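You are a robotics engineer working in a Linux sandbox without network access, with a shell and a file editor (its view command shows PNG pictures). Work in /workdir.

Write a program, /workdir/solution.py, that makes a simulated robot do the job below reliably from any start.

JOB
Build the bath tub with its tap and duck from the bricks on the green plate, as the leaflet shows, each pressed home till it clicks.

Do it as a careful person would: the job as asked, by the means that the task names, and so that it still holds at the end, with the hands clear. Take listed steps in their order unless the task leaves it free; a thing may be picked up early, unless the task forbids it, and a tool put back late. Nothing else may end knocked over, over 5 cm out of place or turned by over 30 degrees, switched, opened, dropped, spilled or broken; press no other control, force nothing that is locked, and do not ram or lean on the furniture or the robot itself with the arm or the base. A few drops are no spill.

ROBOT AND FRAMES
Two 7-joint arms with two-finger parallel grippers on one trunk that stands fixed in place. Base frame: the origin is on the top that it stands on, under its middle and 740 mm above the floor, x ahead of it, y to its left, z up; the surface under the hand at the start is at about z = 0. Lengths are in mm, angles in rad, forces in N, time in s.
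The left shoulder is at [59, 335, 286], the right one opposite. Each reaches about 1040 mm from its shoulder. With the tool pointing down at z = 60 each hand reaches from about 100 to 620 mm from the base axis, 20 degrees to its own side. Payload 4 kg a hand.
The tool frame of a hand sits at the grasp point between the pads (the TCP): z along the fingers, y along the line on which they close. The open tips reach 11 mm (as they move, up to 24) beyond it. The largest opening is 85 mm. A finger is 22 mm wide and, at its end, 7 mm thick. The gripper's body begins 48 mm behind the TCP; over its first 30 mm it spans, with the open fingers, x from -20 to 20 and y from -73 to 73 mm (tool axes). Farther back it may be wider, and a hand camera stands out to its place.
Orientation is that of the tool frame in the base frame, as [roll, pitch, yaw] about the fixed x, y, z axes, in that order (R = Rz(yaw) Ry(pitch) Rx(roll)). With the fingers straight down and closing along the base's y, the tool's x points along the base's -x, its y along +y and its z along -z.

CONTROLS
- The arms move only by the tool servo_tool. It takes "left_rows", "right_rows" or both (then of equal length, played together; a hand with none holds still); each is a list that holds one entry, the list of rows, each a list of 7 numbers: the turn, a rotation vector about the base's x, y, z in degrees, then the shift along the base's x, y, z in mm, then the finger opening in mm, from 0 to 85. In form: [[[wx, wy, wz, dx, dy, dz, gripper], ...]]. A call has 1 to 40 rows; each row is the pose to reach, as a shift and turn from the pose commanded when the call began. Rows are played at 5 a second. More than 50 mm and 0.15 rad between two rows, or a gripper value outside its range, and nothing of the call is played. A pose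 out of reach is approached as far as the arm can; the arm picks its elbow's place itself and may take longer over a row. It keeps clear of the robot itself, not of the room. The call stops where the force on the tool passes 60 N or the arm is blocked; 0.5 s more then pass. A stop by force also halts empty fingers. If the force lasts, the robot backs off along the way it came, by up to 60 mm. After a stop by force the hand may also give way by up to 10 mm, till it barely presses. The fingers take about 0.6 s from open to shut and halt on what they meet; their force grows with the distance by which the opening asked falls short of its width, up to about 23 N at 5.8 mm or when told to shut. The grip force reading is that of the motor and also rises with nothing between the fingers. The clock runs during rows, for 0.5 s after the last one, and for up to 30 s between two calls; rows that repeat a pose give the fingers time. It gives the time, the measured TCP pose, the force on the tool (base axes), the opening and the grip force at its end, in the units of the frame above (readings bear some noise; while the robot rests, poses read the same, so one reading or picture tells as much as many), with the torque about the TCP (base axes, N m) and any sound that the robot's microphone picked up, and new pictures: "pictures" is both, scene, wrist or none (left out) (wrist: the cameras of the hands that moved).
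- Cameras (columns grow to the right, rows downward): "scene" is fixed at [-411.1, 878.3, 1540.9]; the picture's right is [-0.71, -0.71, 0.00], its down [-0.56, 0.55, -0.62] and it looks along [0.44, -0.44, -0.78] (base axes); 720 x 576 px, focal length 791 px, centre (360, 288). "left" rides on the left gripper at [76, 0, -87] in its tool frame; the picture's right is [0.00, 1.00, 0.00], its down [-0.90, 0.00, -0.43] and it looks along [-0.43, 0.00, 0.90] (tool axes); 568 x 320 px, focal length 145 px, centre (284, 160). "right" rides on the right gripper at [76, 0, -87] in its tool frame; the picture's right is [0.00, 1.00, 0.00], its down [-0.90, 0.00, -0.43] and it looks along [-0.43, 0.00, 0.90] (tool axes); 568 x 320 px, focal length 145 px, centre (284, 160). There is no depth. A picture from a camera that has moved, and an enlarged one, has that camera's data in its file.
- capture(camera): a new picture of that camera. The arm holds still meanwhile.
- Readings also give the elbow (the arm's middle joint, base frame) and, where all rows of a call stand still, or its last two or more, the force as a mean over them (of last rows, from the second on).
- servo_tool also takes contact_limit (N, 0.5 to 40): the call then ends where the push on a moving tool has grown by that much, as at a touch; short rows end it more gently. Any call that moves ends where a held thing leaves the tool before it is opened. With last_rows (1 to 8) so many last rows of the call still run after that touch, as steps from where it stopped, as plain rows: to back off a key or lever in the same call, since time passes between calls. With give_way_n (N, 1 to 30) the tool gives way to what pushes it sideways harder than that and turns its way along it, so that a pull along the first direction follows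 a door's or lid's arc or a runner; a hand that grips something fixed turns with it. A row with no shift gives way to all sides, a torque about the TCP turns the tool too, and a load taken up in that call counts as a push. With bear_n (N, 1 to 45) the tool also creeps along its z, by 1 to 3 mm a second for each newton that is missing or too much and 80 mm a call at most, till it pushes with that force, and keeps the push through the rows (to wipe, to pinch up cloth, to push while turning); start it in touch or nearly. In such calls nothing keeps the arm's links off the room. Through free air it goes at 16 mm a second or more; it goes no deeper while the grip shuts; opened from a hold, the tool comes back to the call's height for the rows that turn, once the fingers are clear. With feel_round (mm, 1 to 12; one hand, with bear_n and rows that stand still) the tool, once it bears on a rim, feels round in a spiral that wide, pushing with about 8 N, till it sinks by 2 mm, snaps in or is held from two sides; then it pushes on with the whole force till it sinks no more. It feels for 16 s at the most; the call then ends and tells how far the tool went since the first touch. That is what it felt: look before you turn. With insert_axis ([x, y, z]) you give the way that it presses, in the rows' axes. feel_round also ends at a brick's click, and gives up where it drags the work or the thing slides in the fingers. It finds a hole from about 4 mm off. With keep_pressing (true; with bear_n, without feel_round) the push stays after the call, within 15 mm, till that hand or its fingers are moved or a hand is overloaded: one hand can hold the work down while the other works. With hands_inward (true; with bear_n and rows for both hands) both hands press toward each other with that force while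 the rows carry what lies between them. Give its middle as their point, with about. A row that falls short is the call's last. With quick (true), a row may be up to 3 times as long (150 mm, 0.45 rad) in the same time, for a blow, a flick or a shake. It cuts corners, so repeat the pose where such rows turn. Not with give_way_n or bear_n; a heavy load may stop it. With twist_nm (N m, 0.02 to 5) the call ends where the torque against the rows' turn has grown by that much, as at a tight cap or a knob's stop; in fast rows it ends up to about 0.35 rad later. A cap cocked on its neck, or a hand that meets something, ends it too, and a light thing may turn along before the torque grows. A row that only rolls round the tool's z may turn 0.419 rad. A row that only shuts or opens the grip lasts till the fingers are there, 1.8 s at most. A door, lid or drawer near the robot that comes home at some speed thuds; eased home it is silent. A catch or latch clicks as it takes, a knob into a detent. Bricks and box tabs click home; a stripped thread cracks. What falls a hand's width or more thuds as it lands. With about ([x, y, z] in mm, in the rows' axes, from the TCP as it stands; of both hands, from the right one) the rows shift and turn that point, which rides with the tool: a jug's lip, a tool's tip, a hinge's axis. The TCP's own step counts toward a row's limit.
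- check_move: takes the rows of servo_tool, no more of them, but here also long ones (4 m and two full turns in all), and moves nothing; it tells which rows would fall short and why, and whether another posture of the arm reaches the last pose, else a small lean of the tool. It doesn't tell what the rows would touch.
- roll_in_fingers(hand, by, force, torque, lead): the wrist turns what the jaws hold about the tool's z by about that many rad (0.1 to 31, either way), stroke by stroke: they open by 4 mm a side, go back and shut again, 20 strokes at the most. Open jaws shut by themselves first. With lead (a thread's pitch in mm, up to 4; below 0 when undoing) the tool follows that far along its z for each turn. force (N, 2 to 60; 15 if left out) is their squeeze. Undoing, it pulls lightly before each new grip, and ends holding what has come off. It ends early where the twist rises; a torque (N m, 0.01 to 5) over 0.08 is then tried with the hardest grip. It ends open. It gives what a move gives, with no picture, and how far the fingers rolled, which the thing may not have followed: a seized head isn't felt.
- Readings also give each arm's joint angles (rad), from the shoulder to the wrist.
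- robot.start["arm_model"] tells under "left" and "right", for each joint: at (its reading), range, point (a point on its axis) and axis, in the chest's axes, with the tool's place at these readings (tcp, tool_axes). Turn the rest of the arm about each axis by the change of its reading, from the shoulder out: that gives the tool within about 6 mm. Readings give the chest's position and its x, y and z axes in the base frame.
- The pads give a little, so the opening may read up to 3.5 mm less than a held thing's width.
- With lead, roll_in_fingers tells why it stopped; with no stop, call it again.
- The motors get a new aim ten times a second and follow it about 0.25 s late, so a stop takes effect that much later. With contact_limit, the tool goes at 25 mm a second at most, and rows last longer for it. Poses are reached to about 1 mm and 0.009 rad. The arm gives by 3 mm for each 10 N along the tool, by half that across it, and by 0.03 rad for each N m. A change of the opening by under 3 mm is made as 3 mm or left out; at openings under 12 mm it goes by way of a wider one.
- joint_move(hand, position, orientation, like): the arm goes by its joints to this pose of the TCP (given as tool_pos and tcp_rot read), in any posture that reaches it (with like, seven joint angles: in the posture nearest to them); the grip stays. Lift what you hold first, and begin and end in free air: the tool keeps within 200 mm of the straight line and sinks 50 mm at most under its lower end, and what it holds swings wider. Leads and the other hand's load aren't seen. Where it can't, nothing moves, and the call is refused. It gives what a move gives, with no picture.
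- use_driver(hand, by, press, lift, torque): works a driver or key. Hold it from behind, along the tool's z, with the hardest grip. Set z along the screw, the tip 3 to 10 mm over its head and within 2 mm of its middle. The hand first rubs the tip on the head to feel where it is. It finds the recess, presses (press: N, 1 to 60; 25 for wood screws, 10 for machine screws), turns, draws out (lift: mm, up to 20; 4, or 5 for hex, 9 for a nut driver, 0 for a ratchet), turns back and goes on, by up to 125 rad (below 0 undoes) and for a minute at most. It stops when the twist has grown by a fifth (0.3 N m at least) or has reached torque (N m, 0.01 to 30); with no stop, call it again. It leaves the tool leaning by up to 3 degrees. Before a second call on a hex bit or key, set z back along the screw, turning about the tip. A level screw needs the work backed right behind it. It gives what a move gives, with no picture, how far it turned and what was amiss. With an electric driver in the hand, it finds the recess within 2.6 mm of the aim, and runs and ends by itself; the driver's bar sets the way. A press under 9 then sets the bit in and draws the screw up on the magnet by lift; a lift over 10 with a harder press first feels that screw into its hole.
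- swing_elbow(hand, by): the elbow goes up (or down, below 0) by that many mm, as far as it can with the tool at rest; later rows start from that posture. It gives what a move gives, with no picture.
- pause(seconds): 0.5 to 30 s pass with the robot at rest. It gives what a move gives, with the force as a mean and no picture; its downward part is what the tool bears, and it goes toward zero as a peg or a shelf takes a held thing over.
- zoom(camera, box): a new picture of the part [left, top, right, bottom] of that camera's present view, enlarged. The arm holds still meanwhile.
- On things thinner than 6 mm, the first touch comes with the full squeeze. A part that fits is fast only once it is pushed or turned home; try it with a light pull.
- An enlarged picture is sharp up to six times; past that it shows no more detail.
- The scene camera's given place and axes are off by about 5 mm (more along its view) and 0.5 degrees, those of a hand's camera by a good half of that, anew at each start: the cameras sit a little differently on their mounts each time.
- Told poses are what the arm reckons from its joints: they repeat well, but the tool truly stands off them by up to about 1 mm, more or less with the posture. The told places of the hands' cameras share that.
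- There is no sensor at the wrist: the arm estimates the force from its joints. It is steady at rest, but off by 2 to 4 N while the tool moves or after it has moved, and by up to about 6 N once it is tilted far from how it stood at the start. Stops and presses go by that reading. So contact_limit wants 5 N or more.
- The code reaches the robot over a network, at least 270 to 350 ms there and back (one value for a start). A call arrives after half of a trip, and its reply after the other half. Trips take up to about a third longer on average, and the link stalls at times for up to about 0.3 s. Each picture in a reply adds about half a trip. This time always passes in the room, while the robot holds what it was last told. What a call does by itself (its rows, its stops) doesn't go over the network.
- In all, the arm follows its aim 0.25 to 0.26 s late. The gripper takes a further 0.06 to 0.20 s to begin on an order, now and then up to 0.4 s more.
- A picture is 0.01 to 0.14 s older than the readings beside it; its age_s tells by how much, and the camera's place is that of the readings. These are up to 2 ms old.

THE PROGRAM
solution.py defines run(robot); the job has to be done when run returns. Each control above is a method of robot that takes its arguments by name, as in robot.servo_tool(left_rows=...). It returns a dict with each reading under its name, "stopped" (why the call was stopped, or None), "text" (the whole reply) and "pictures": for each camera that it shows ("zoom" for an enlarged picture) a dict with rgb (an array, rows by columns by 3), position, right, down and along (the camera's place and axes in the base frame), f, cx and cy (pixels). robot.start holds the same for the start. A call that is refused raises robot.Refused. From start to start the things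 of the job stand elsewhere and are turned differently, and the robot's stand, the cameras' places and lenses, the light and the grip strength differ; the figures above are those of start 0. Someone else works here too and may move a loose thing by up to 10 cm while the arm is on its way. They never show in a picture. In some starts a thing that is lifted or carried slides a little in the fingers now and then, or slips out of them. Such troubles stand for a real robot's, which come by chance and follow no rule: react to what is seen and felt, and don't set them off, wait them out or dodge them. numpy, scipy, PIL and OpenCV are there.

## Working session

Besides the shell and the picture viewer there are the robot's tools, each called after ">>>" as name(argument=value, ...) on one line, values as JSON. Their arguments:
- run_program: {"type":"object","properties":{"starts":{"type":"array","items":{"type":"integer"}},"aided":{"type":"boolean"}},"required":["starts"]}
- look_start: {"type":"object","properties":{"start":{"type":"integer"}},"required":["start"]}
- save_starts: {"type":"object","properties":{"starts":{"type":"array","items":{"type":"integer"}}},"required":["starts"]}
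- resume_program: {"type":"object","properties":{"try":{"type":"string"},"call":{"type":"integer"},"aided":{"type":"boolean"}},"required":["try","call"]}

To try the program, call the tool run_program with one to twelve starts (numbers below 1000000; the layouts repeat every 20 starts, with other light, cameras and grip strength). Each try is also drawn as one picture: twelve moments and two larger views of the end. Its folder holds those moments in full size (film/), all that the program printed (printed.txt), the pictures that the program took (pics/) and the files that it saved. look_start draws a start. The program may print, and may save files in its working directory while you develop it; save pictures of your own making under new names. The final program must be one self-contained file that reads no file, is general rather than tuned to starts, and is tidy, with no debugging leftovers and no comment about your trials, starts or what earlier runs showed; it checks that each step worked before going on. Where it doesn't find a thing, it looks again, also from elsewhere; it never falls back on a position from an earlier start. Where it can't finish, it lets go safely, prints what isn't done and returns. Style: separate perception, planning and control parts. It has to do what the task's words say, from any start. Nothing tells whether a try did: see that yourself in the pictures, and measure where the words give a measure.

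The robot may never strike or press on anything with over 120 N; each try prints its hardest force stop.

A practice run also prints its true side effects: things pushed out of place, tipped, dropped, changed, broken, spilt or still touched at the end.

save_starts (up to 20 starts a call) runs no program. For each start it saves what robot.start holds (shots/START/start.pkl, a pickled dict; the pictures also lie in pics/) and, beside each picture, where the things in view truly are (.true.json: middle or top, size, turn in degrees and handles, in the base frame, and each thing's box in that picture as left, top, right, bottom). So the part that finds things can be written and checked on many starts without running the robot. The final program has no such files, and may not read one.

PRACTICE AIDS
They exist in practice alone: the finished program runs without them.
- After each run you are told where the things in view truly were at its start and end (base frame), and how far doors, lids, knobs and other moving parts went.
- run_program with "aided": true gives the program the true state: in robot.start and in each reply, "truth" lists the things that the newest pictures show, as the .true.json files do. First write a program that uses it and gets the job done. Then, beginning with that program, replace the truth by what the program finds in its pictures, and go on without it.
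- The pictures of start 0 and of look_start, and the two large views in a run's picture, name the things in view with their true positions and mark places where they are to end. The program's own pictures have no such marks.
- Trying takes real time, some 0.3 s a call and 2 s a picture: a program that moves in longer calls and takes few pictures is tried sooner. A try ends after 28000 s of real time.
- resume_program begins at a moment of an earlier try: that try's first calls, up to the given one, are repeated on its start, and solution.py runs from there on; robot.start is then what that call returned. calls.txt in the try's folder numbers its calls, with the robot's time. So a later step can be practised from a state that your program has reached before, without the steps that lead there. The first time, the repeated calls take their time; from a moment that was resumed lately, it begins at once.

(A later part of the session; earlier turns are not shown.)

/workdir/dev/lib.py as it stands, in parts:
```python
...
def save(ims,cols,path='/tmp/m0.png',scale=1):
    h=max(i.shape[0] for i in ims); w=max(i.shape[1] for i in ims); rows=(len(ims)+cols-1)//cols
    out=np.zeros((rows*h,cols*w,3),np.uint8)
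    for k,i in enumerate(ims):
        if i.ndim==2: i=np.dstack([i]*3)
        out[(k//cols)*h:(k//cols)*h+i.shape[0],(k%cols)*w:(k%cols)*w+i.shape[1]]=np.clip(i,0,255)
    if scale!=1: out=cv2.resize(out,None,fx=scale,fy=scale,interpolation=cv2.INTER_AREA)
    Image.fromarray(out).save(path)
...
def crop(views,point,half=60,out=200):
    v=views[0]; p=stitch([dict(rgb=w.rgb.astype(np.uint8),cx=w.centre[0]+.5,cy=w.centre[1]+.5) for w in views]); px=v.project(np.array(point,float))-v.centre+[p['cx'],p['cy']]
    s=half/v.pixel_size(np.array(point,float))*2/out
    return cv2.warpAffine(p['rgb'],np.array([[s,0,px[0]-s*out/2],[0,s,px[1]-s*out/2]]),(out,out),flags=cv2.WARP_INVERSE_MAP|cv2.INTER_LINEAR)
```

>>> run_program(starts=[600,601,602,603,604,605,606,607,608,609,610,611])

```text
start 600: the program ran to its end; ended at 858 s after 465 calls; force stops 0; side effects: none; picture: runs/027_start600/film.png
truly, at the start (base frame, mm): green base plate middle [343.0, 77.0, 11.0], turned 111.0 degrees; pink round brick middle [352.0, 457.0, 12.0], turned -102.0 degrees; pink round brick middle [281.0, -112.0, 18.0], turned 137.0 degrees; white two-by-eight brick middle [415.0, -252.0, 18.0], turned 127.0 degrees; white two-by-four brick middle [319.0, 245.0, 18.0], turned 92.0 degrees; white two-by-two brick middle [429.0, 218.0, 18.0], turned 70.0 degrees; white two-by-four brick middle [318.0, -328.0, 18.0], turned -5.0 degrees; light blue two-by-four building plate middle [318.0, -186.0, 11.0], turned 91.0 degrees; light blue two-by-four building plate middle [484.0, 364.0, 11.0], turned -73.0 degrees; grey round brick middle [186.0, 173.0, 12.0], turned 88.0 degrees; grey round brick middle [262.0, -246.0, 18.0], turned 30.0 degrees; grey two-by-three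 building plate middle [236.0, 314.0, 11.0], turned 92.0 degrees; yellow two-by-three brick middle [409.0, 322.0, 18.0], turned 128.0 degrees; orange two-by-three building plate middle [202.0, -199.0, 8.0], turned 112.0 degrees; yellow two-by-two brick middle [185.0, 239.0, 12.0], turned 12.0 degrees; purple t-shirt middle [626.0, -272.0, 31.0], its own corners (two of the hem, then the upper outer ends) [[594.0, -283.0, 9.0], [620.0, -290.0, 1.0], [684.0, -358.0, 1.0], [599.0, -172.0, 2.0]], the middle of its top edge [670.0, -255.0, 2.0], 21% lying open
truly, at the end (base frame, mm): green base plate middle [339.0, 78.0, 11.0], turned 111.0 degrees; pink round brick middle [322.0, 122.0, 24.0], turned -69.0 degrees; pink round brick middle [356.0, 33.0, 24.0], turned 111.0 degrees; white two-by-eight brick middle [339.0, 78.0, 43.0], turned -69.0 degrees; white two-by-four brick middle [357.0, 33.0, 63.0], turned 111.0 degrees; white two-by-two brick middle [339.0, 78.0, 63.0], turned 111.0 degrees; white two-by-four brick middle [322.0, 122.0, 63.0], turned 111.0 degrees; light blue two-by-four building plate middle [345.0, 63.0, 75.0], turned 111.0 degrees; light blue two-by-four building plate middle [322.0, 122.0, 75.0], turned 111.0 degrees; grey round brick middle [362.0, 18.0, 82.0], turned 111.0 degrees; grey round brick middle [362.0, 18.0, 101.0], turned 21.0 degrees; grey two-by-three building plate middle [360.0, 25.0, 114.0], turned 111.0 degrees; yellow two-by-three brick middle [325.0, 115.0, 88.0], turned 111.0 degrees; orange two-by-three building plate middle [331.0, 100.0, 101.0], turned 111.0 degrees; yellow two-by-two brick middle [328.0, 108.0, 114.0], turned 21.0 degrees
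The bath tub is built.

start 601: the program ran to its end; ended at 1013 s after 563 calls; force stops 0; side effects: none; picture: runs/027_start601/film.png
truly, at the start (base frame, mm): green base plate middle [409.0, 97.0, 11.0], turned 169.0 degrees; pink round brick middle [293.0, 528.0, 12.0], turned 93.0 degrees; pink round brick middle [183.0, -185.0, 12.0], turned 1.0 degrees; white two-by-eight brick middle [439.0, -136.0, 18.0], turned 3.0 degrees; white two-by-four brick middle [338.0, 251.0, 18.0], turned 38.0 degrees; white two-by-two brick middle [309.0, 327.0, 18.0], turned -9.0 degrees; white two-by-four brick middle [328.0, -274.0, 16.0], turned -31.0 degrees; light blue two-by-four building plate middle [321.0, -42.0, 11.0], turned 88.0 degrees; light blue two-by-four building plate middle [475.0, 465.0, 11.0], turned -116.0 degrees; grey round brick middle [218.0, 348.0, 16.0], turned -176.0 degrees; grey round brick middle [229.0, -237.0, 18.0], turned 98.0 degrees; grey two-by-three building plate middle [172.0, 437.0, 5.0], turned -11.0 degrees; yellow two-by-three brick middle [372.0, 480.0, 15.0], turned -71.0 degrees; orange two-by-three building plate middle [239.0, -127.0, 11.0], turned -10.0 degrees; yellow two-by-two brick middle [258.0, 136.0, 18.0], turned -99.0 degrees; brick tub leaflet middle [630.0, 431.0, 133.0], turned -89.0 degrees
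truly, at the end (base frame, mm): green base plate middle [403.0, 100.0, 11.0], turned 170.0 degrees; pink round brick middle [451.0, 92.0, 24.0], turned -10.0 degrees; pink round brick middle [356.0, 109.0, 24.0], turned -10.0 degrees; white two-by-eight brick middle [404.0, 100.0, 43.0], turned -10.0 degrees; white two-by-four brick middle [356.0, 109.0, 63.0], turned -10.0 degrees; white two-by-two brick middle [404.0, 100.0, 63.0], turned -10.0 degrees; white two-by-four brick middle [451.0, 92.0, 63.0], turned -10.0 degrees; light blue two-by-four building plate middle [388.0, 103.0, 75.0], turned 170.0 degrees; light blue two-by-four building plate middle [451.0, 92.0, 75.0], turned 170.0 degrees; grey round brick middle [341.0, 112.0, 101.0], turned -100.0 degrees; grey round brick middle [341.0, 112.0, 82.0], turned 80.0 degrees; grey two-by-three building plate middle [348.0, 110.0, 114.0], turned -10.0 degrees; yellow two-by-three brick middle [443.0, 93.0, 88.0], turned 170.0 degrees; orange two-by-three building plate middle [427.0, 96.0, 101.0], turned -10.0 degrees; yellow two-by-two brick middle [435.0, 94.0, 114.0], turned 170.0 degrees
The bath tub is built.

start 602: the program ran to its end; ended at 900 s after 506 calls; force stops 0; side effects: none; picture: runs/027_start602/film.png
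truly, at the start (base frame, mm): green base plate middle [402.0, 40.0, 11.0], turned 163.0 degrees; pink round brick middle [411.0, 426.0, 12.0], turned 24.0 degrees; pink round brick middle [327.0, -159.0, 18.0], turned 141.0 degrees; white two-by-eight brick middle [406.0, -195.0, 18.0], turned 112.0 degrees; white two-by-four brick middle [433.0, 185.0, 18.0], turned 101.0 degrees; white two-by-two brick middle [344.0, 165.0, 18.0], turned 122.0 degrees; white two-by-four brick middle [334.0, -426.0, 12.0], turned -8.0 degrees; light blue two-by-four building plate middle [180.0, -105.0, 5.0], turned -167.0 degrees; light blue two-by-four building plate middle [460.0, 308.0, 11.0], turned 92.0 degrees; grey round brick middle [119.0, 190.0, 12.0], turned -105.0 degrees; grey round brick middle [231.0, -308.0, 16.0], turned 88.0 degrees; grey two-by-three building plate middle [169.0, 277.0, 5.0], turned 41.0 degrees; yellow two-by-three brick middle [316.0, 417.0, 12.0], turned -136.0 degrees; orange two-by-three building plate middle [276.0, -240.0, 11.0], turned -97.0 degrees; yellow two-by-two brick middle [242.0, 123.0, 18.0], turned -97.0 degrees; brick tub leaflet middle [628.0, 316.0, 133.0], turned -90.0 degrees
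truly, at the end (base frame, mm): green base plate middle [396.0, 44.0, 11.0], turned 163.0 degrees; pink round brick middle [350.0, 57.0, 24.0], turned -17.0 degrees; pink round brick middle [442.0, 30.0, 24.0], turned 163.0 degrees; white two-by-eight brick middle [396.0, 44.0, 43.0], turned 163.0 degrees; white two-by-four brick middle [350.0, 57.0, 63.0], turned 163.0 degrees; white two-by-two brick middle [396.0, 44.0, 63.0], turned 163.0 degrees; white two-by-four brick middle [442.0, 30.0, 63.0], turned -17.0 degrees; light blue two-by-four building plate middle [381.0, 48.0, 75.0], turned 163.0 degrees; light blue two-by-four building plate middle [442.0, 30.0, 75.0], turned 163.0 degrees; grey round brick middle [335.0, 62.0, 82.0], turned -107.0 degrees; grey round brick middle [335.0, 62.0, 101.0], turned 73.0 degrees; grey two-by-three building plate middle [343.0, 60.0, 114.0], turned -17.0 degrees; yellow two-by-three brick middle [435.0, 32.0, 88.0], turned 163.0 degrees; orange two-by-three building plate middle [419.0, 37.0, 101.0], turned -17.0 degrees; yellow two-by-two brick middle [427.0, 34.0, 114.0], turned -107.0 degrees
The bath tub is built.

start 603: the program ran to its end; ended at 871 s after 497 calls; force stops 0; side effects: none; picture: runs/027_start603/film.png
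truly, at the start (base frame, mm): green base plate middle [323.0, 24.0, 11.0], turned -91.0 degrees; pink round brick middle [352.0, 414.0, 12.0], turned -123.0 degrees; pink round brick middle [272.0, -157.0, 18.0], turned 97.0 degrees; white two-by-eight brick middle [428.0, -248.0, 18.0], turned -129.0 degrees; white two-by-four brick middle [317.0, 234.0, 18.0], turned 92.0 degrees; white two-by-two brick middle [344.0, 151.0, 18.0], turned -84.0 degrees; white two-by-four brick middle [336.0, -357.0, 18.0], turned 75.0 degrees; light blue two-by-four building plate middle [184.0, -170.0, 5.0], turned 96.0 degrees; light blue two-by-four building plate middle [450.0, 309.0, 11.0], turned 91.0 degrees; grey round brick middle [236.0, 94.0, 18.0], turned 138.0 degrees; grey round brick middle [328.0, -257.0, 18.0], turned -168.0 degrees; grey two-by-three building plate middle [203.0, 270.0, 9.0], turned -46.0 degrees; yellow two-by-three brick middle [303.0, 335.0, 18.0], turned 62.0 degrees; orange two-by-three building plate middle [214.0, -250.0, 9.0], turned -80.0 degrees; yellow two-by-two brick middle [185.0, 174.0, 12.0], turned -152.0 degrees; purple t-shirt middle [626.0, -272.0, 31.0], its own corners (two of the hem, then the upper outer ends) [[594.0, -283.0, 9.0], [620.0, -290.0, 1.0], [684.0, -358.0, 1.0], [599.0, -172.0, 2.0]], the middle of its top edge [670.0, -255.0, 2.0], 21% lying open
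truly, at the end (base frame, mm): green base plate middle [346.0, -66.0, 11.0], turned -90.0 degrees; pink round brick middle [346.0, -114.0, 24.0], turned 180.0 degrees; pink round brick middle [346.0, -18.0, 24.0], turned 90.0 degrees; white two-by-eight brick middle [346.0, -66.0, 43.0], turned -90.0 degrees; white two-by-four brick middle [346.0, -18.0, 63.0], turned 90.0 degrees; white two-by-two brick middle [346.0, -66.0, 63.0], turned -90.0 degrees; white two-by-four brick middle [346.0, -114.0, 63.0], turned 90.0 degrees; light blue two-by-four building plate middle [346.0, -114.0, 75.0], turned 90.0 degrees; light blue two-by-four building plate middle [346.0, -50.0, 76.0], turned -90.0 degrees; grey round brick middle [346.0, -2.0, 101.0], turned 180.0 degrees; grey round brick middle [346.0, -2.0, 82.0], turned 180.0 degrees; grey two-by-three building plate middle [346.0, -10.0, 114.0], turned 90.0 degrees; yellow two-by-three brick middle [346.0, -106.0, 88.0], turned 90.0 degrees; orange two-by-three building plate middle [346.0, -90.0, 101.0], turned -90.0 degrees; yellow two-by-two brick middle [346.0, -98.0, 114.0], turned 179.0 degrees
The bath tub is built.

start 604: the program ran to its end; ended at 892 s after 495 calls; force stops 0; side effects: none; picture: runs/027_start604/film.png
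truly, at the start (base frame, mm): green base plate middle [339.0, 52.0, 11.0], turned -41.0 degrees; pink round brick middle [280.0, 424.0, 12.0], turned 75.0 degrees; pink round brick middle [216.0, -176.0, 15.0], turned -167.0 degrees; white two-by-eight brick middle [460.0, -234.0, 18.0], turned -93.0 degrees; white two-by-four brick middle [326.0, 205.0, 18.0], turned 173.0 degrees; white two-by-two brick middle [416.0, 234.0, 18.0], turned 44.0 degrees; white two-by-four brick middle [217.0, -408.0, 12.0], turned 143.0 degrees; light blue two-by-four building plate middle [358.0, -144.0, 11.0], turned -173.0 degrees; light blue two-by-four building plate middle [488.0, 316.0, 11.0], turned -95.0 degrees; grey round brick middle [257.0, 242.0, 18.0], turned 92.0 degrees; grey round brick middle [331.0, -397.0, 12.0], turned -124.0 degrees; grey two-by-three building plate middle [179.0, 330.0, 5.0], turned 4.0 degrees; yellow two-by-three brick middle [278.0, 332.0, 18.0], turned -6.0 degrees; orange two-by-three building plate middle [259.0, -284.0, 11.0], turned 4.0 degrees; yellow two-by-two brick middle [186.0, 107.0, 12.0], turned 89.0 degrees; play board middle [360.0, 0.0, 3.0], turned -90.0 degrees
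truly, at the end (base frame, mm): green base plate middle [341.0, -13.0, 11.0], turned -42.0 degrees; pink round brick middle [305.0, 20.0, 24.0], turned 138.0 degrees; pink round brick middle [376.0, -45.0, 24.0], turned -132.0 degrees; white two-by-eight brick middle [341.0, -13.0, 43.0], turned -42.0 degrees; white two-by-four brick middle [376.0, -45.0, 63.0], turned 138.0 degrees; white two-by-two brick middle [341.0, -13.0, 63.0], turned -42.0 degrees; white two-by-four brick middle [305.0, 20.0, 63.0], turned 138.0 degrees; light blue two-by-four building plate middle [352.0, -24.0, 75.0], turned 138.0 degrees; light blue two-by-four building plate middle [305.0, 20.0, 75.0], turned -42.0 degrees; grey round brick middle [388.0, -56.0, 82.0], turned -42.0 degrees; grey round brick middle [388.0, -56.0, 101.0], turned -132.0 degrees; grey two-by-three building plate middle [382.0, -51.0, 114.0], turned -42.0 degrees; yellow two-by-three brick middle [311.0, 14.0, 88.0], turned 138.0 degrees; orange two-by-three building plate middle [323.0, 3.0, 101.0], turned -42.0 degrees; yellow two-by-two brick middle [317.0, 9.0, 114.0], turned 138.0 degrees
The bath tub is built.

start 605: the program ran to its end; ended at 819 s after 459 calls; force stops 0; side effects: none; picture: runs/027_start605/film.png
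truly, at the start (base frame, mm): green base plate middle [372.0, 132.0, 11.0], turned -165.0 degrees; pink round brick middle [319.0, 552.0, 12.0], turned -82.0 degrees; pink round brick middle [201.0, -25.0, 12.0], turned -103.0 degrees; white two-by-eight brick middle [418.0, -116.0, 18.0], turned -156.0 degrees; white two-by-four brick middle [439.0, 335.0, 18.0], turned 85.0 degrees; white two-by-two brick middle [385.0, 259.0, 18.0], turned 2.0 degrees; white two-by-four brick middle [273.0, -329.0, 12.0], turned -135.0 degrees; light blue two-by-four building plate middle [189.0, -85.0, 5.0], turned -16.0 degrees; light blue two-by-four building plate middle [449.0, 424.0, 11.0], turned -161.0 degrees; grey round brick middle [272.0, 265.0, 18.0], turned -89.0 degrees; grey round brick middle [264.0, -204.0, 18.0], turned 79.0 degrees; grey two-by-three building plate middle [172.0, 424.0, 5.0], turned 8.0 degrees; yellow two-by-three brick middle [364.0, 408.0, 18.0], turned -153.0 degrees; orange two-by-three building plate middle [269.0, -156.0, 11.0], turned 2.0 degrees; yellow two-by-two brick middle [185.0, 260.0, 12.0], turned -70.0 degrees; brick tub leaflet middle [618.0, 433.0, 133.0], turned -90.0 degrees
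truly, at the end (base frame, mm): green base plate middle [368.0, 130.0, 11.0], turned -164.0 degrees; pink round brick middle [415.0, 143.0, 24.0], turned -74.0 degrees; white two-by-eight brick middle [368.0, 130.0, 43.0], turned -164.0 degrees; white two-by-four brick middle [322.0, 117.0, 63.0], turned 16.0 degrees; white two-by-two brick middle [368.0, 130.0, 63.0], turned 16.0 degrees; white two-by-four brick middle [415.0, 143.0, 63.0], turned 16.0 degrees; light blue two-by-four building plate middle [353.0, 126.0, 75.0], turned 16.0 degrees; light blue two-by-four building plate middle [415.0, 143.0, 75.0], turned -164.0 degrees; grey round brick middle [307.0, 113.0, 101.0], turned 16.0 degrees; grey round brick middle [307.0, 113.0, 82.0], turned 16.0 degrees; grey two-by-three building plate middle [315.0, 115.0, 114.0], turned 16.0 degrees; yellow two-by-three brick middle [407.0, 141.0, 88.0], turned -164.0 degrees; orange two-by-three building plate middle [391.0, 137.0, 101.0], turned 16.0 degrees; yellow two-by-two brick middle [399.0, 139.0, 114.0], turned -74.0 degrees
The bath tub is built.

start 606: the program ran to its end; ended at 735 s after 440 calls; force stops 0; side effects: none; picture: runs/027_start606/film.png
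truly, at the start (base frame, mm): green base plate middle [406.0, -16.0, 11.0], turned -32.0 degrees; pink round brick middle [292.0, 303.0, 18.0], turned 4.0 degrees; pink round brick middle [198.0, -131.0, 12.0], turned -171.0 degrees; white two-by-eight brick middle [430.0, -278.0, 18.0], turned 165.0 degrees; white two-by-four brick middle [373.0, 161.0, 18.0], turned -107.0 degrees; white two-by-two brick middle [437.0, 199.0, 18.0], turned 74.0 degrees; white two-by-four brick middle [319.0, -280.0, 18.0], turned 87.0 degrees; light blue two-by-four building plate middle [318.0, -186.0, 11.0], turned 91.0 degrees; light blue two-by-four building plate middle [450.0, 309.0, 11.0], turned 91.0 degrees; grey round brick middle [241.0, 137.0, 18.0], turned 134.0 degrees; grey round brick middle [303.0, -367.0, 15.0], turned -21.0 degrees; grey two-by-three building plate middle [158.0, 315.0, 5.0], turned 136.0 degrees; yellow two-by-three brick middle [370.0, 380.0, 15.0], turned -122.0 degrees; orange two-by-three building plate middle [220.0, -285.0, 10.0], turned 33.0 degrees; yellow two-by-two brick middle [200.0, 36.0, 12.0], turned 11.0 degrees; purple t-shirt middle [626.0, -272.0, 31.0], its own corners (two of the hem, then the upper outer ends) [[594.0, -283.0, 9.0], [620.0, -290.0, 1.0], [684.0, -358.0, 1.0], [599.0, -172.0, 2.0]], the middle of its top edge [670.0, -255.0, 2.0], 21% lying open
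truly, at the end (base frame, mm): green base plate middle [399.0, -19.0, 11.0], turned -32.0 degrees; pink round brick middle [440.0, -44.0, 24.0], turned 58.0 degrees; pink round brick middle [358.0, 7.0, 24.0], turned 148.0 degrees; white two-by-eight brick middle [399.0, -19.0, 43.0], turned 148.0 degrees; white two-by-four brick middle [358.0, 7.0, 63.0], turned 148.0 degrees; white two-by-two brick middle [399.0, -19.0, 63.0], turned 58.0 degrees; white two-by-four brick middle [440.0, -44.0, 63.0], turned 148.0 degrees; light blue two-by-four building plate middle [385.0, -10.0, 76.0], turned 148.0 degrees; light blue two-by-four building plate middle [440.0, -44.0, 75.0], turned 148.0 degrees; grey round brick middle [345.0, 15.0, 101.0], turned 148.0 degrees; grey round brick middle [345.0, 15.0, 82.0], turned -32.0 degrees; grey two-by-three building plate middle [351.0, 11.0, 114.0], turned 148.0 degrees; yellow two-by-three brick middle [433.0, -40.0, 88.0], turned 148.0 degrees; orange two-by-three building plate middle [419.0, -32.0, 101.0], turned -32.0 degrees; yellow two-by-two brick middle [426.0, -36.0, 114.0], turned 58.0 degrees
The bath tub is built.

start 607: the program ran to its end; ended at 952 s after 537 calls; force stops 0; side effects: none; picture: runs/027_start607/film.png
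truly, at the start (base frame, mm): green base plate middle [396.0, 74.0, 11.0], turned 60.0 degrees; pink round brick middle [361.0, 337.0, 18.0], turned -95.0 degrees; pink round brick middle [195.0, -101.0, 12.0], turned -125.0 degrees; white two-by-eight brick middle [429.0, -207.0, 18.0], turned 61.0 degrees; white two-by-four brick middle [319.0, 245.0, 18.0], turned 92.0 degrees; white two-by-two brick middle [378.0, 218.0, 18.0], turned 156.0 degrees; white two-by-four brick middle [330.0, -348.0, 18.0], turned -180.0 degrees; light blue two-by-four building plate middle [184.0, -314.0, 5.0], turned -107.0 degrees; light blue two-by-four building plate middle [477.0, 338.0, 11.0], turned 9.0 degrees; grey round brick middle [215.0, 102.0, 15.0], turned -7.0 degrees; grey round brick middle [320.0, -280.0, 18.0], turned 23.0 degrees; grey two-by-three building plate middle [170.0, 330.0, 5.0], turned 51.0 degrees; yellow two-by-three brick middle [413.0, 434.0, 12.0], turned -116.0 degrees; orange two-by-three building plate middle [351.0, -418.0, 5.0], turned -78.0 degrees; yellow two-by-two brick middle [212.0, 161.0, 15.0], turned -81.0 degrees; brick tub leaflet middle [620.0, 310.0, 133.0], turned -90.0 degrees
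truly, at the end (base frame, mm): green base plate middle [393.0, 72.0, 11.0], turned 59.0 degrees; pink round brick middle [417.0, 113.0, 24.0], turned -31.0 degrees; pink round brick middle [368.0, 31.0, 24.0], turned -121.0 degrees; white two-by-eight brick middle [393.0, 72.0, 43.0], turned 59.0 degrees; white two-by-four brick middle [368.0, 31.0, 63.0], turned 59.0 degrees; white two-by-two brick middle [393.0, 72.0, 63.0], turned 149.0 degrees; white two-by-four brick middle [417.0, 113.0, 63.0], turned 59.0 degrees; light blue two-by-four building plate middle [384.0, 58.0, 75.0], turned -121.0 degrees; light blue two-by-four building plate middle [417.0, 113.0, 75.0], turned 59.0 degrees; grey round brick middle [360.0, 17.0, 82.0], turned -31.0 degrees; grey round brick middle [360.0, 17.0, 101.0], turned -31.0 degrees; grey two-by-three building plate middle [364.0, 24.0, 114.0], turned 59.0 degrees; yellow two-by-three brick middle [413.0, 106.0, 88.0], turned 59.0 degrees; orange two-by-three building plate middle [405.0, 93.0, 101.0], turned -121.0 degrees; yellow two-by-two brick middle [409.0, 100.0, 114.0], turned -31.0 degrees
The bath tub is built.

start 608: the program ran to its end; ended at 777 s after 449 calls; force stops 0; side effects: none; picture: runs/027_start608/film.png
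truly, at the start (base frame, mm): green base plate middle [367.0, -10.0, 11.0], turned 136.0 degrees; pink round brick middle [299.0, 447.0, 12.0], turned -177.0 degrees; pink round brick middle [252.0, -184.0, 18.0], turned -10.0 degrees; white two-by-eight brick middle [388.0, -313.0, 18.0], turned 85.0 degrees; white two-by-four brick middle [372.0, 250.0, 18.0], turned -179.0 degrees; white two-by-two brick middle [369.0, 149.0, 18.0], turned 30.0 degrees; white two-by-four brick middle [246.0, -245.0, 18.0], turned 26.0 degrees; light blue two-by-four building plate middle [318.0, -186.0, 11.0], turned 91.0 degrees; light blue two-by-four building plate middle [450.0, 309.0, 11.0], turned 91.0 degrees; grey round brick middle [203.0, -59.0, 12.0], turned -123.0 degrees; grey round brick middle [297.0, -361.0, 16.0], turned -147.0 degrees; grey two-by-three building plate middle [161.0, 288.0, 5.0], turned 38.0 degrees; yellow two-by-three brick middle [405.0, 422.0, 12.0], turned -9.0 degrees; orange two-by-three building plate middle [211.0, -364.0, 9.0], turned 178.0 degrees; yellow two-by-two brick middle [212.0, 123.0, 15.0], turned 120.0 degrees; brick tub leaflet middle [611.0, 312.0, 133.0], turned -90.0 degrees
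truly, at the end (base frame, mm): green base plate middle [362.0, -8.0, 11.0], turned 136.0 degrees; pink round brick middle [396.0, -41.0, 24.0], turned -134.0 degrees; pink round brick middle [327.0, 26.0, 24.0], turned -45.0 degrees; white two-by-eight brick middle [362.0, -8.0, 43.0], turned 136.0 degrees; white two-by-four brick middle [327.0, 26.0, 63.0], turned 136.0 degrees; white two-by-two brick middle [362.0, -8.0, 63.0], turned 46.0 degrees; white two-by-four brick middle [396.0, -41.0, 63.0], turned 136.0 degrees; light blue two-by-four building plate middle [350.0, 3.0, 75.0], turned 136.0 degrees; light blue two-by-four building plate middle [396.0, -41.0, 75.0], turned 136.0 degrees; grey round brick middle [316.0, 37.0, 82.0], turned -134.0 degrees; grey round brick middle [316.0, 37.0, 101.0], turned -44.0 degrees; grey two-by-three building plate middle [322.0, 31.0, 114.0], turned 136.0 degrees; yellow two-by-three brick middle [390.0, -36.0, 88.0], turned -44.0 degrees; orange two-by-three building plate middle [379.0, -25.0, 101.0], turned 136.0 degrees; yellow two-by-two brick middle [384.0, -30.0, 114.0], turned 135.0 degrees
The bath tub is built.

start 609: the program ran to its end; ended at 884 s after 481 calls; force stops 0; side effects: none; picture: runs/027_start609/film.png
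truly, at the start (base frame, mm): green base plate middle [244.0, 30.0, 11.0], turned -27.0 degrees; pink round brick middle [379.0, 500.0, 12.0], turned -136.0 degrees; pink round brick middle [199.0, -131.0, 18.0], turned 24.0 degrees; white two-by-eight brick middle [403.0, -151.0, 18.0], turned 106.0 degrees; white two-by-four brick middle [367.0, 220.0, 18.0], turned -71.0 degrees; white two-by-two brick middle [305.0, 274.0, 18.0], turned -132.0 degrees; white two-by-four brick middle [293.0, -282.0, 18.0], turned 159.0 degrees; light blue two-by-four building plate middle [301.0, -109.0, 11.0], turned -146.0 degrees; light blue two-by-four building plate middle [430.0, 368.0, 11.0], turned -114.0 degrees; grey round brick middle [200.0, 273.0, 18.0], turned 5.0 degrees; grey round brick middle [157.0, -243.0, 12.0], turned 104.0 degrees; grey two-by-three building plate middle [160.0, 376.0, 9.0], turned 111.0 degrees; yellow two-by-three brick middle [274.0, 441.0, 12.0], turned 101.0 degrees; yellow two-by-two brick middle [164.0, 178.0, 16.0], turned -31.0 degrees; brick tub leaflet middle [576.0, 409.0, 133.0], turned -90.0 degrees; purple t-shirt middle [576.0, -222.0, 31.0], its own corners (two of the hem, then the upper outer ends) [[544.0, -233.0, 9.0], [570.0, -240.0, 1.0], [634.0, -308.0, 1.0], [549.0, -122.0, 2.0]], the middle of its top edge [620.0, -205.0, 2.0], 21% lying open
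truly, at the end (base frame, mm): green base plate middle [244.0, 29.0, 11.0], turned -25.0 degrees; pink round brick middle [288.0, 8.0, 24.0], turned 155.0 degrees; pink round brick middle [201.0, 49.0, 24.0], turned 65.0 degrees; white two-by-eight brick middle [244.0, 29.0, 43.0], turned 155.0 degrees; white two-by-four brick middle [201.0, 49.0, 63.0], turned -25.0 degrees; white two-by-two brick middle [244.0, 29.0, 63.0], turned 155.0 degrees; white two-by-four brick middle [288.0, 8.0, 63.0], turned 155.0 degrees; light blue two-by-four building plate middle [259.0, 22.0, 75.0], turned 155.0 degrees; light blue two-by-four building plate middle [201.0, 49.0, 75.0], turned -25.0 degrees; grey round brick middle [302.0, 1.0, 82.0], turned -115.0 degrees; grey round brick middle [302.0, 1.0, 101.0], turned 65.0 degrees; grey two-by-three building plate middle [295.0, 5.0, 114.0], turned 155.0 degrees; yellow two-by-three brick middle [208.0, 46.0, 88.0], turned 155.0 degrees; orange two-by-three building plate middle [223.0, 39.0, 101.0], turned 155.0 degrees; yellow two-by-two brick middle [215.0, 43.0, 114.0], turned -25.0 degrees; brick tub leaflet middle [576.0, 409.0, 133.0], turned -90.0 degrees
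The bath tub is built.

start 610: the program ran to its end; ended at 909 s after 539 calls; force stops 0; side effects: none; picture: runs/027_start610/film.png
truly, at the start (base frame, mm): green base plate middle [376.0, 6.0, 11.0], turned 10.0 degrees; pink round brick middle [351.0, 390.0, 12.0], turned 76.0 degrees; pink round brick middle [249.0, -136.0, 18.0], turned 166.0 degrees; white two-by-eight brick middle [472.0, -209.0, 18.0], turned -86.0 degrees; white two-by-four brick middle [376.0, 155.0, 18.0], turned 99.0 degrees; white two-by-two brick middle [302.0, 157.0, 18.0], turned -74.0 degrees; white two-by-four brick middle [348.0, -350.0, 18.0], turned -121.0 degrees; light blue two-by-four building plate middle [257.0, -190.0, 11.0], turned -168.0 degrees; light blue two-by-four building plate middle [469.0, 319.0, 11.0], turned -102.0 degrees; grey round brick middle [237.0, -421.0, 12.0], turned 1.0 degrees; grey two-by-three building plate middle [160.0, 348.0, 5.0], turned 80.0 degrees; yellow two-by-three brick middle [382.0, 316.0, 18.0], turned 91.0 degrees; orange two-by-three building plate middle [257.0, -256.0, 11.0], turned 138.0 degrees; brick tub leaflet middle [622.0, 312.0, 133.0], turned -88.0 degrees; purple t-shirt middle [626.0, -272.0, 31.0], its own corners (two of the hem, then the upper outer ends) [[594.0, -283.0, 9.0], [620.0, -290.0, 1.0], [684.0, -358.0, 1.0], [599.0, -172.0, 2.0]], the middle of its top edge [670.0, -255.0, 2.0], 21% lying open; play board middle [360.0, 0.0, 3.0], turned -90.0 degrees
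truly, at the end (base frame, mm): green base plate middle [367.0, 5.0, 11.0], turned 9.0 degrees; pink round brick middle [415.0, 13.0, 24.0], turned 99.0 degrees; pink round brick middle [320.0, -2.0, 24.0], turned 99.0 degrees; white two-by-eight brick middle [367.0, 5.0, 43.0], turned -171.0 degrees; white two-by-four brick middle [320.0, -2.0, 63.0], turned 9.0 degrees; white two-by-two brick middle [367.0, 5.0, 63.0], turned -81.0 degrees; white two-by-four brick middle [415.0, 13.0, 63.0], turned 9.0 degrees; light blue two-by-four building plate middle [351.0, 3.0, 75.0], turned -171.0 degrees; light blue two-by-four building plate middle [415.0, 13.0, 75.0], turned -171.0 degrees; grey round brick middle [304.0, -4.0, 82.0], turned 99.0 degrees; grey round brick middle [304.0, -4.0, 101.0], turned -81.0 degrees; grey two-by-three building plate middle [312.0, -3.0, 114.0], turned 9.0 degrees; yellow two-by-three brick middle [407.0, 12.0, 88.0], turned 9.0 degrees; orange two-by-three building plate middle [391.0, 9.0, 101.0], turned -171.0 degrees; yellow two-by-two brick middle [399.0, 10.0, 114.0], turned 9.0 degrees
The bath tub is built.

start 611: the program ran to its end; ended at 802 s after 466 calls; force stops 0; side effects: none; picture: runs/027_start611/film.png
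truly, at the start (base frame, mm): green base plate middle [332.0, 2.0, 11.0], turned 31.0 degrees; pink round brick middle [322.0, 339.0, 18.0], turned 14.0 degrees; pink round brick middle [181.0, -128.0, 12.0], turned 77.0 degrees; white two-by-eight brick middle [397.0, -197.0, 18.0], turned 86.0 degrees; white two-by-four brick middle [340.0, 177.0, 18.0], turned -75.0 degrees; white two-by-two brick middle [400.0, 154.0, 18.0], turned 89.0 degrees; white two-by-four brick middle [252.0, -218.0, 18.0], turned -105.0 degrees; light blue two-by-four building plate middle [292.0, -128.0, 11.0], turned 1.0 degrees; light blue two-by-four building plate middle [459.0, 333.0, 11.0], turned 121.0 degrees; grey round brick middle [186.0, -38.0, 12.0], turned -66.0 degrees; grey round brick middle [312.0, -264.0, 18.0], turned -88.0 degrees; grey two-by-three building plate middle [242.0, 299.0, 11.0], turned -129.0 degrees; yellow two-by-three brick middle [403.0, 405.0, 12.0], turned 11.0 degrees; orange two-by-three building plate middle [358.0, -356.0, 11.0], turned 7.0 degrees; yellow two-by-two brick middle [211.0, 135.0, 15.0], turned -68.0 degrees; purple t-shirt middle [626.0, -272.0, 31.0], its own corners (two of the hem, then the upper outer ends) [[594.0, -283.0, 9.0], [620.0, -290.0, 1.0], [684.0, -358.0, 1.0], [599.0, -172.0, 2.0]], the middle of its top edge [670.0, -255.0, 2.0], 21% lying open
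truly, at the end (base frame, mm): green base plate middle [328.0, 7.0, 11.0], turned 31.0 degrees; pink round brick middle [287.0, -18.0, 24.0], turned -59.0 degrees; pink round brick middle [369.0, 32.0, 24.0], turned 31.0 degrees; white two-by-eight brick middle [329.0, 7.0, 43.0], turned -149.0 degrees; white two-by-four brick middle [288.0, -18.0, 63.0], turned -149.0 degrees; white two-by-two brick middle [329.0, 7.0, 63.0], turned 121.0 degrees; white two-by-four brick middle [370.0, 32.0, 63.0], turned 31.0 degrees; light blue two-by-four building plate middle [288.0, -18.0, 75.0], turned 31.0 degrees; light blue two-by-four building plate middle [342.0, 15.0, 76.0], turned -149.0 degrees; grey round brick middle [383.0, 40.0, 82.0], turned -59.0 degrees; grey round brick middle [383.0, 40.0, 101.0], turned -148.0 degrees; grey two-by-three building plate middle [376.0, 36.0, 114.0], turned -148.0 degrees; yellow two-by-three brick middle [294.0, -14.0, 88.0], turned 31.0 degrees; orange two-by-three building plate middle [308.0, -6.0, 101.0], turned 32.0 degrees; yellow two-by-two brick middle [301.0, -10.0, 114.0], turned -59.0 degrees
The bath tub is built.
```

```bash
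cd /workdir && ls runs/027_start603 && head -c 1200 runs/027_start603/calls.txt && echo ... && cat runs/027_start603/printed.txt && for s in $(seq 600 611); do f=runs/027_start$s/calls.txt; echo "$s clicks=$(grep -o -i click $f | wc -l) pops=$(grep -o -i '\bpop' $f | wc -l) thuds=$(grep -o -i thud $f | wc -l) left=$(grep -i -c 'left the tool\|leaves the tool\|slid' $f)"; done
```

```text
calls.txt
film
film.png
pics
printed.txt
solution.py
1 5.3 s servo_tool
2 7.3 s servo_tool
3 12.9 s servo_tool
4 15.1 s servo_tool
5 15.4 s zoom
6 15.9 s zoom
7 16.4 s zoom
8 16.8 s zoom
9 17.3 s zoom
10 17.7 s zoom
11 22.1 s servo_tool
12 26.4 s servo_tool
13 26.7 s zoom
14 27.2 s zoom
15 31.8 s servo_tool
16 32.1 s zoom
17 32.5 s zoom
18 34.8 s servo_tool
19 37.6 s servo_tool
20 39.2 s servo_tool
21 43.6 s servo_tool
22 44.0 s zoom
23 44.4 s zoom
24 50.8 s servo_tool
25 53.6 s servo_tool
26 53.9 s zoom
27 54.4 s zoom
28 59.0 s servo_tool
29 59.3 s zoom
30 59.8 s zoom
31 62.2 s servo_tool
32 65.0 s servo_tool
33 66.6 s servo_tool
34 70.8 s servo_tool
35 71.1 s zoom
36 71.6 s zoom
37 77.7 s servo_tool
38 79.9 s servo_tool
39 84.8 s joint_move
40 90.4 s servo_tool
41 93.0 s servo_tool
42 93.3 s zoom
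43 93.8 s zoom
44 98.3 s servo_tool
45 98.6 s zoom
46 99.1 s zoom
47 101.4 s servo_tool
48 104.3 s servo_tool
49 105.9 s servo_tool
50 110.3 s servo_tool
51 110.6 s zoom
52 111.1 s zoom
53 116.1 s servo_tool
54 119.7 s servo_tool
55 120.0 s capture
56 120.5 s zoom
57 121.0 s zoom
58 121.4 s zoom
59 121.9 s zoom
60 122.3 s zoom
61 122.8 s zoom
62 123.3 s capture
63 123.8 s zoom
64 124.2 s zoom
65 124.7 s zoom
66 125.1 s zoom
67 125.6 s zoom...
The bath tub is built.
600 clicks=0 pops=0 thuds=0 left=0
601 clicks=0 pops=0 thuds=0 left=0
602 clicks=0 pops=0 thuds=0 left=0
603 clicks=0 pops=0 thuds=0 left=0
604 clicks=0 pops=0 thuds=0 left=0
605 clicks=0 pops=0 thuds=0 left=0
606 clicks=0 pops=0 thuds=0 left=0
607 clicks=0 pops=0 thuds=0 left=0
608 clicks=0 pops=0 thuds=0 left=0
609 clicks=0 pops=0 thuds=0 left=0
610 clicks=0 pops=0 thuds=0 left=0
611 clicks=0 pops=0 thuds=0 left=0
```

View /workdir/runs/027_start603/film.png

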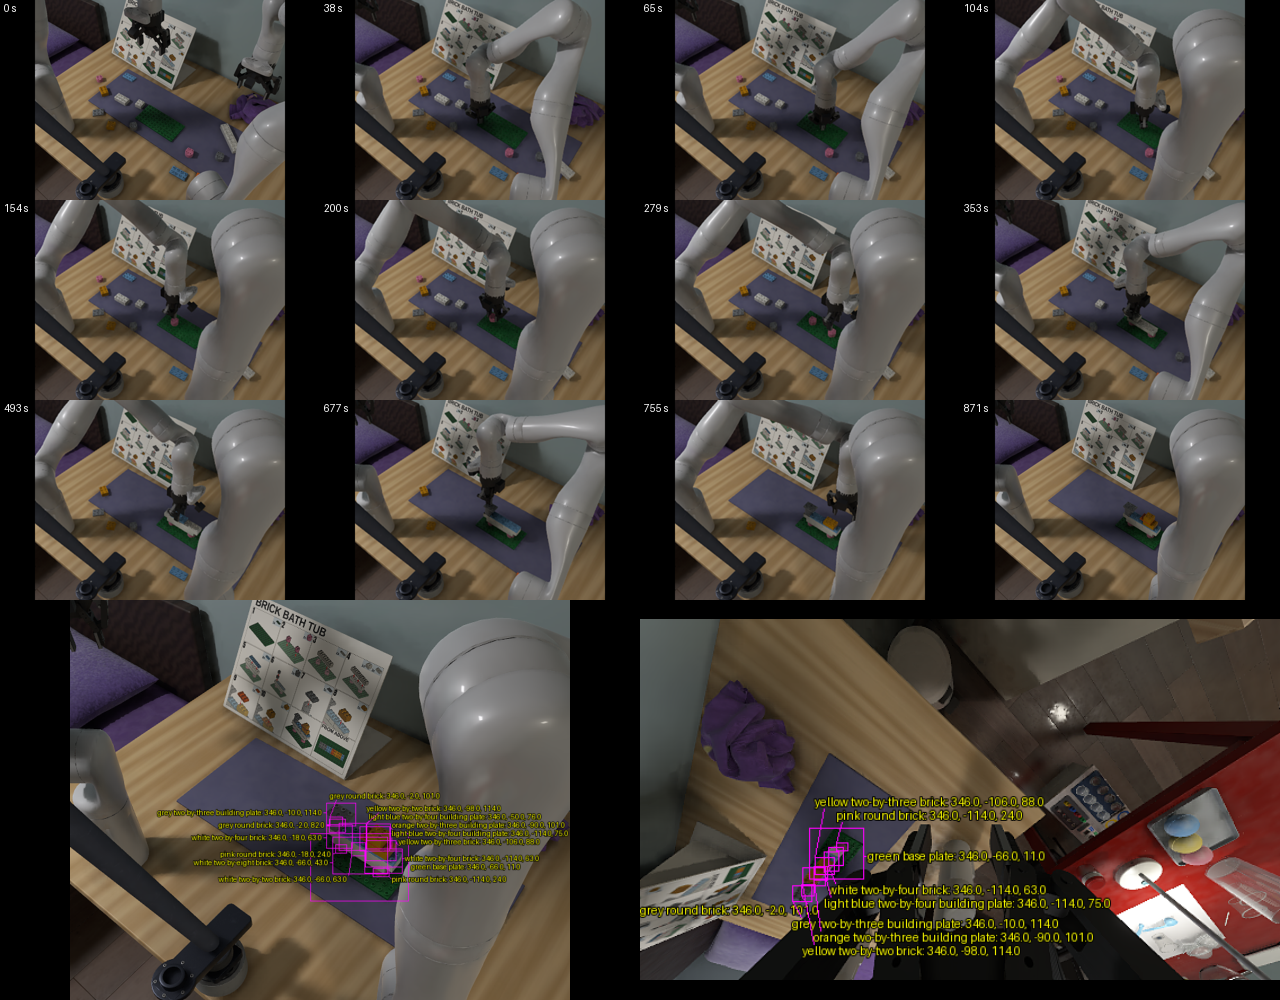

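```bash
cd /workdir && for s in $(seq 600 611); do f=runs/027_start$s/calls.txt; echo "$s captures at: $(grep capture $f | awk '{printf "%d ", $2}')"; done; ls runs/027_start603/film runs/027_start603/pics | head -50; ls runs/027_start604/film; cat dev/debug.py
```

```text
600 captures at: 93 97 
601 captures at: 96 100 113 117 230 234 533 537 554 558 
602 captures at: 88 92 
603 captures at: 120 123 162 166 
604 captures at: 113 116 
605 captures at: 93 96 440 443 
606 captures at: 91 94 
607 captures at: 88 92 
608 captures at: 95 98 
609 captures at: 88 91 372 375 
610 captures at: 85 89 
611 captures at: 94 97 
runs/027_start603/film:
00_0s.png
01_38s.png
02_65s.png
03_104s.png
04_154s.png
05_200s.png
06_279s.png
07_353s.png
08_493s.png
09_677s.png
10_755s.png
11_871s.png

runs/027_start603/pics:
000_left.json
000_left.png
000_right.json
000_right.png
000_scene.json
000_scene.png
007_zoom.json
007_zoom.png
008_zoom.json
008_zoom.png
009_zoom.json
009_zoom.png
010_zoom.json
010_zoom.png
011_zoom.json
011_zoom.png
012_zoom.json
012_zoom.png
016_zoom.json
016_zoom.png
017_zoom.json
017_zoom.png
020_zoom.json
020_zoom.png
021_zoom.json
021_zoom.png
029_zoom.json
029_zoom.png
030_zoom.json
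030_zoom.png
034_zoom.json
034_zoom.png
035_zoom.json
035_zoom.png
038_zoom.json
00_0s.png
01_37s.png
02_66s.png
03_104s.png
04_150s.png
05_218s.png
06_272s.png
07_378s.png
08_527s.png
09_689s.png
10_768s.png
11_892s.png


# ---------------------------------------------------------------- dev logging (not in the final file)
import functools, time, traceback, pickle
np.set_printoptions(precision=2, suppress=True, linewidth=220)
_LOG = open("log.txt", "w"); _S = dict(n=0, clock=0, pics=0, truth=None, job=None)
def _log(*a): print(f"[{_S['n']} {_S['clock']:.0f}s p{_S['pics']}]", *a, file=_LOG, flush=True)
def _p(pose): return f"{np.round(pose[:3,3],1).tolist()} yaw{math.degrees(yaw_of(pose)):.1f} t{math.degrees(tilt_of(pose)):.1f}"
def _d(a, b):
    o = inverse(b) @ a
    return f"{np.round(o[:3,3],2).tolist()} r{np.round(np.degrees(rotvec_of(o)),2).tolist()}"
def _wrap(owner, name, before=None, after=None):
    get = (lambda: owner[name]) if isinstance(owner, dict) else (lambda: getattr(owner, name))
    f = get()
    @functools.wraps(f)
    def g(*a, **k):
        if before: before(*a, **k)
        try: r = f(*a, **k)
        except Setback as e:
            if not getattr(e, "logged", 0): e.logged = 1; _log("SETBACK in", name, ":", e)
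            raise
        if after: after(r, *a, **k)
        return r
    owner.__setitem__(name, g) if isinstance(owner, dict) else setattr(owner, name, g)
def _after_call(r, arm, name, **k):
    _S["n"] += 1; _S["clock"] = r.get("clock", _S["clock"])
    if r.get("truth"): _S["truth"] = r["truth"]
    if name == "servo_tool":
        rows = k[arm.side + "_rows"][0]
        _log(f"  . {arm.side[0]} {len(rows)}r {np.round(rows[-1][3:6],1).tolist()} -> {_p(arm.pose)} F{arm.force} o{arm.opening:.1f} g{r.get(arm.side+'_grasp_force')}",
             r.get("stopped") or "", r.get("heard") or "", (np.round(arm.joints, 1).tolist() if len(rows) > 12 else ""))
    elif name == "joint_move":
        _log("  . joint_move", arm.side, _p(arm.pose), np.round(arm.joints, 1).tolist(), r.get("stopped") or "")
    else:
        _S["pics"] += 1
        if r.get("heard"): _log("  . heard", r["heard"])
_wrap(Arm, "_call", after=_after_call)
def _fit(r, *a, **k): _S["fit"] = r
_wrap(globals(), "fit_edges", after=_fit)
_wrap(globals(), "track_work", after=lambda r, v, b, last: _log("  work", None if r is None else (_p(r) + " moved " + _d(r, last)), f"{_S['fit'].studs:.2f}/{_S['fit'].outline:.2f} n{_S['fit'].samples}"))
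_wrap(globals(), "track_piece", after=lambda r, v, kind, guess: _log("  piece", None if r is None else _d(r.pose, guess), f"{_S['fit'].studs:.2f}/{_S['fit'].outline:.2f} n{_S['fit'].samples}"))
_wrap(globals(), "solve_mount", after=lambda r, s, h: _log("MOUNT", _d(r[0], np.eye(4)), "plate", _p(r[1]), f"misfit {r[2]:.2f}"))
_wrap(globals(), "plan_grasp", after=lambda g, *a: _log("plan", g and f"{g.arm.side} {g.piece.kind.name} at {_p(g.piece.pose)} s{g.piece.score:.2f} {"FALLEN w%.0f" % g.width if g.piece.fallen else ""} direct={g.direct} open{g.opening} tool {_p(g.tool)}"))
_wrap(globals(), "plan_set_down", after=lambda p, *a: _log("set down at", p is not None and _p(p)))
def _survey(r, job, shots):
    w = job.world
    _log("SURVEY work", _p(w.work), "board", None if w.board is None else w.board.round().tolist(), "missing", [k.name for k in w.missing])
    for p in w.pieces: _log("     -", p.kind.name, _p(p.pose), f"{p.score:.2f}")
_wrap(Job, "read_survey", after=_survey)
_wrap(Job, "inspect", before=lambda job, spot: _log("INSPECT", np.round(spot), "for", [k.name for k in job.world.missing]))
_wrap(globals(), "find_fallen", after=lambda ps, looks, kinds, spots: [_log("  FALLEN", p.kind.name, np.round(p.middle, 1), "up", p.pose[2, :3], f"{p.score:.2f}", "room", _S["job"].world.has_room_for(p)) for p in ps])
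_wrap(Job, "sight", after=lambda r, job, arm: _log("  sight: piece in target", _d(arm.pose @ arm.load.hold, job.world.target), "tips in piece", apply(inverse(arm.load.hold), [0, 0, tip_reach(arm.load.width)])))
_wrap(Job, "advance", before=lambda job: _log(f"===== {job.world.built} {MODEL[job.world.built][0].name}"))
_wrap(Job, "secure", before=lambda job, *a: _log("secure; clicks", job.clicks), after=lambda r, job, *a: _log("built", job.world.built))
_wrap(Arm, "press", before=lambda arm, limit, e: _log("press", limit))
for _n in ("take_stock", "pick", "place", "set_down", "push_home", "approach", "calibrate"):
    _wrap(Job, _n, before=functools.partial(lambda n, *a, **k: _log(n), _n))
def _before_release(arm, gap):
    job = _S["job"]
    if BIAS and job.unchecked and job.clicks:
        try:
            job.sight.__wrapped__(job, arm)
            t = job.world.target; o = inverse(t) @ arm.pose @ arm.load.hold
            _log("BIAS", arm.side, job.world.built, _d(arm.pose @ arm.load.hold, t), "camera at", round(math.degrees(yaw_of(inverse(t) @ arm.pose))))
        except Setback: pass
BIAS = False
_wrap(Arm, "release", before=_before_release)
_wrap(Job, "build", before=lambda job: _S.update(job=job))
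_run = run
def run(robot):
    t = time.time()
    try: _run(robot)
    except Exception: _log(traceback.format_exc()); raise
    _log("END real", round(time.time() - t), "cpu", round(time.process_time()))
```

```bash
cd /workdir && python -c "
from PIL import Image
ims=[Image.open(f) for f in ['runs/027_start603/film/00_0s.png','runs/027_start603/film/01_38s.png','runs/027_start603/film/02_65s.png','runs/027_start604/film/00_0s.png','runs/027_start604/film/01_37s.png','runs/027_start604/film/02_66s.png']]
print([i.size for i in ims])
w,h=ims[0].size
o=Image.new('RGB',(3*480,2*400))
for k,i in enumerate(ims): o.paste(i.crop((w*0.15,h*0.25,w*0.85,h*0.98)).resize((480,400)),(k%3*480,k//3*400))
o.save('/tmp/m.png')"; grep -l "base plate is not where" runs/02[3-6]_*/log.txt; grep -h "SETBACK" runs/02[3-6]_*/log.txt | sed 's/^\[[^]]*\]//' | sort | uniq -c | sort -rn
```

```text
[(640, 400), (640, 400), (640, 400), (640, 400), (640, 400), (640, 400)]
      9  SETBACK in set_down : the right arm did not get to its goal
      5  SETBACK in calibrate : the sights of the right camera do not agree
      4  SETBACK in calibrate : the base plate is not to be felt
      3  SETBACK in place : the pink round brick slipped out of the fingers
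      3  SETBACK in pick : the fingers did not get hold of the white 2x4 brick
      3  SETBACK in approach : the white 2x8 brick is not where it was
      3  SETBACK in approach : the white 2x2 brick is not where it was
      2  SETBACK in place : the yellow 2x2 brick slipped out of the fingers
      2  SETBACK in place : the white 2x4 brick slipped out of the fingers
      2  SETBACK in place : the light blue 2x4 plate slipped out of the fingers
      2  SETBACK in pick : the fingers did not get hold of the pink round brick
      2  SETBACK in approach : no white 2x4 brick is to be had
      1  SETBACK in set_down : the pink round brick slipped out of the fingers
      1  SETBACK in secure : the grey round brick is not where it was put
      1  SETBACK in place : the grey round brick slipped out of the fingers
      1  SETBACK in pick : the grey round brick slipped out of the fingers
      1  SETBACK in pick : the fingers did not get hold of the light blue 2x4 plate
      1  SETBACK in pick : the fingers did not get hold of the grey round brick
      1  SETBACK in approach : the yellow 2x3 brick is not where it was
      1  SETBACK in approach : the white 2x4 brick is not where it was
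      1  SETBACK in approach : the right arm did not get to its goal
      1  SETBACK in approach : the pink round brick is not where it was
      1  SETBACK in approach : the orange 2x3 plate is not where it was
      1  SETBACK in approach : the light blue 2x4 plate is not where it was
      1  SETBACK in approach : the grey round brick is not where it was
      1  SETBACK in approach : the grey 2x3 plate is not where it was
```

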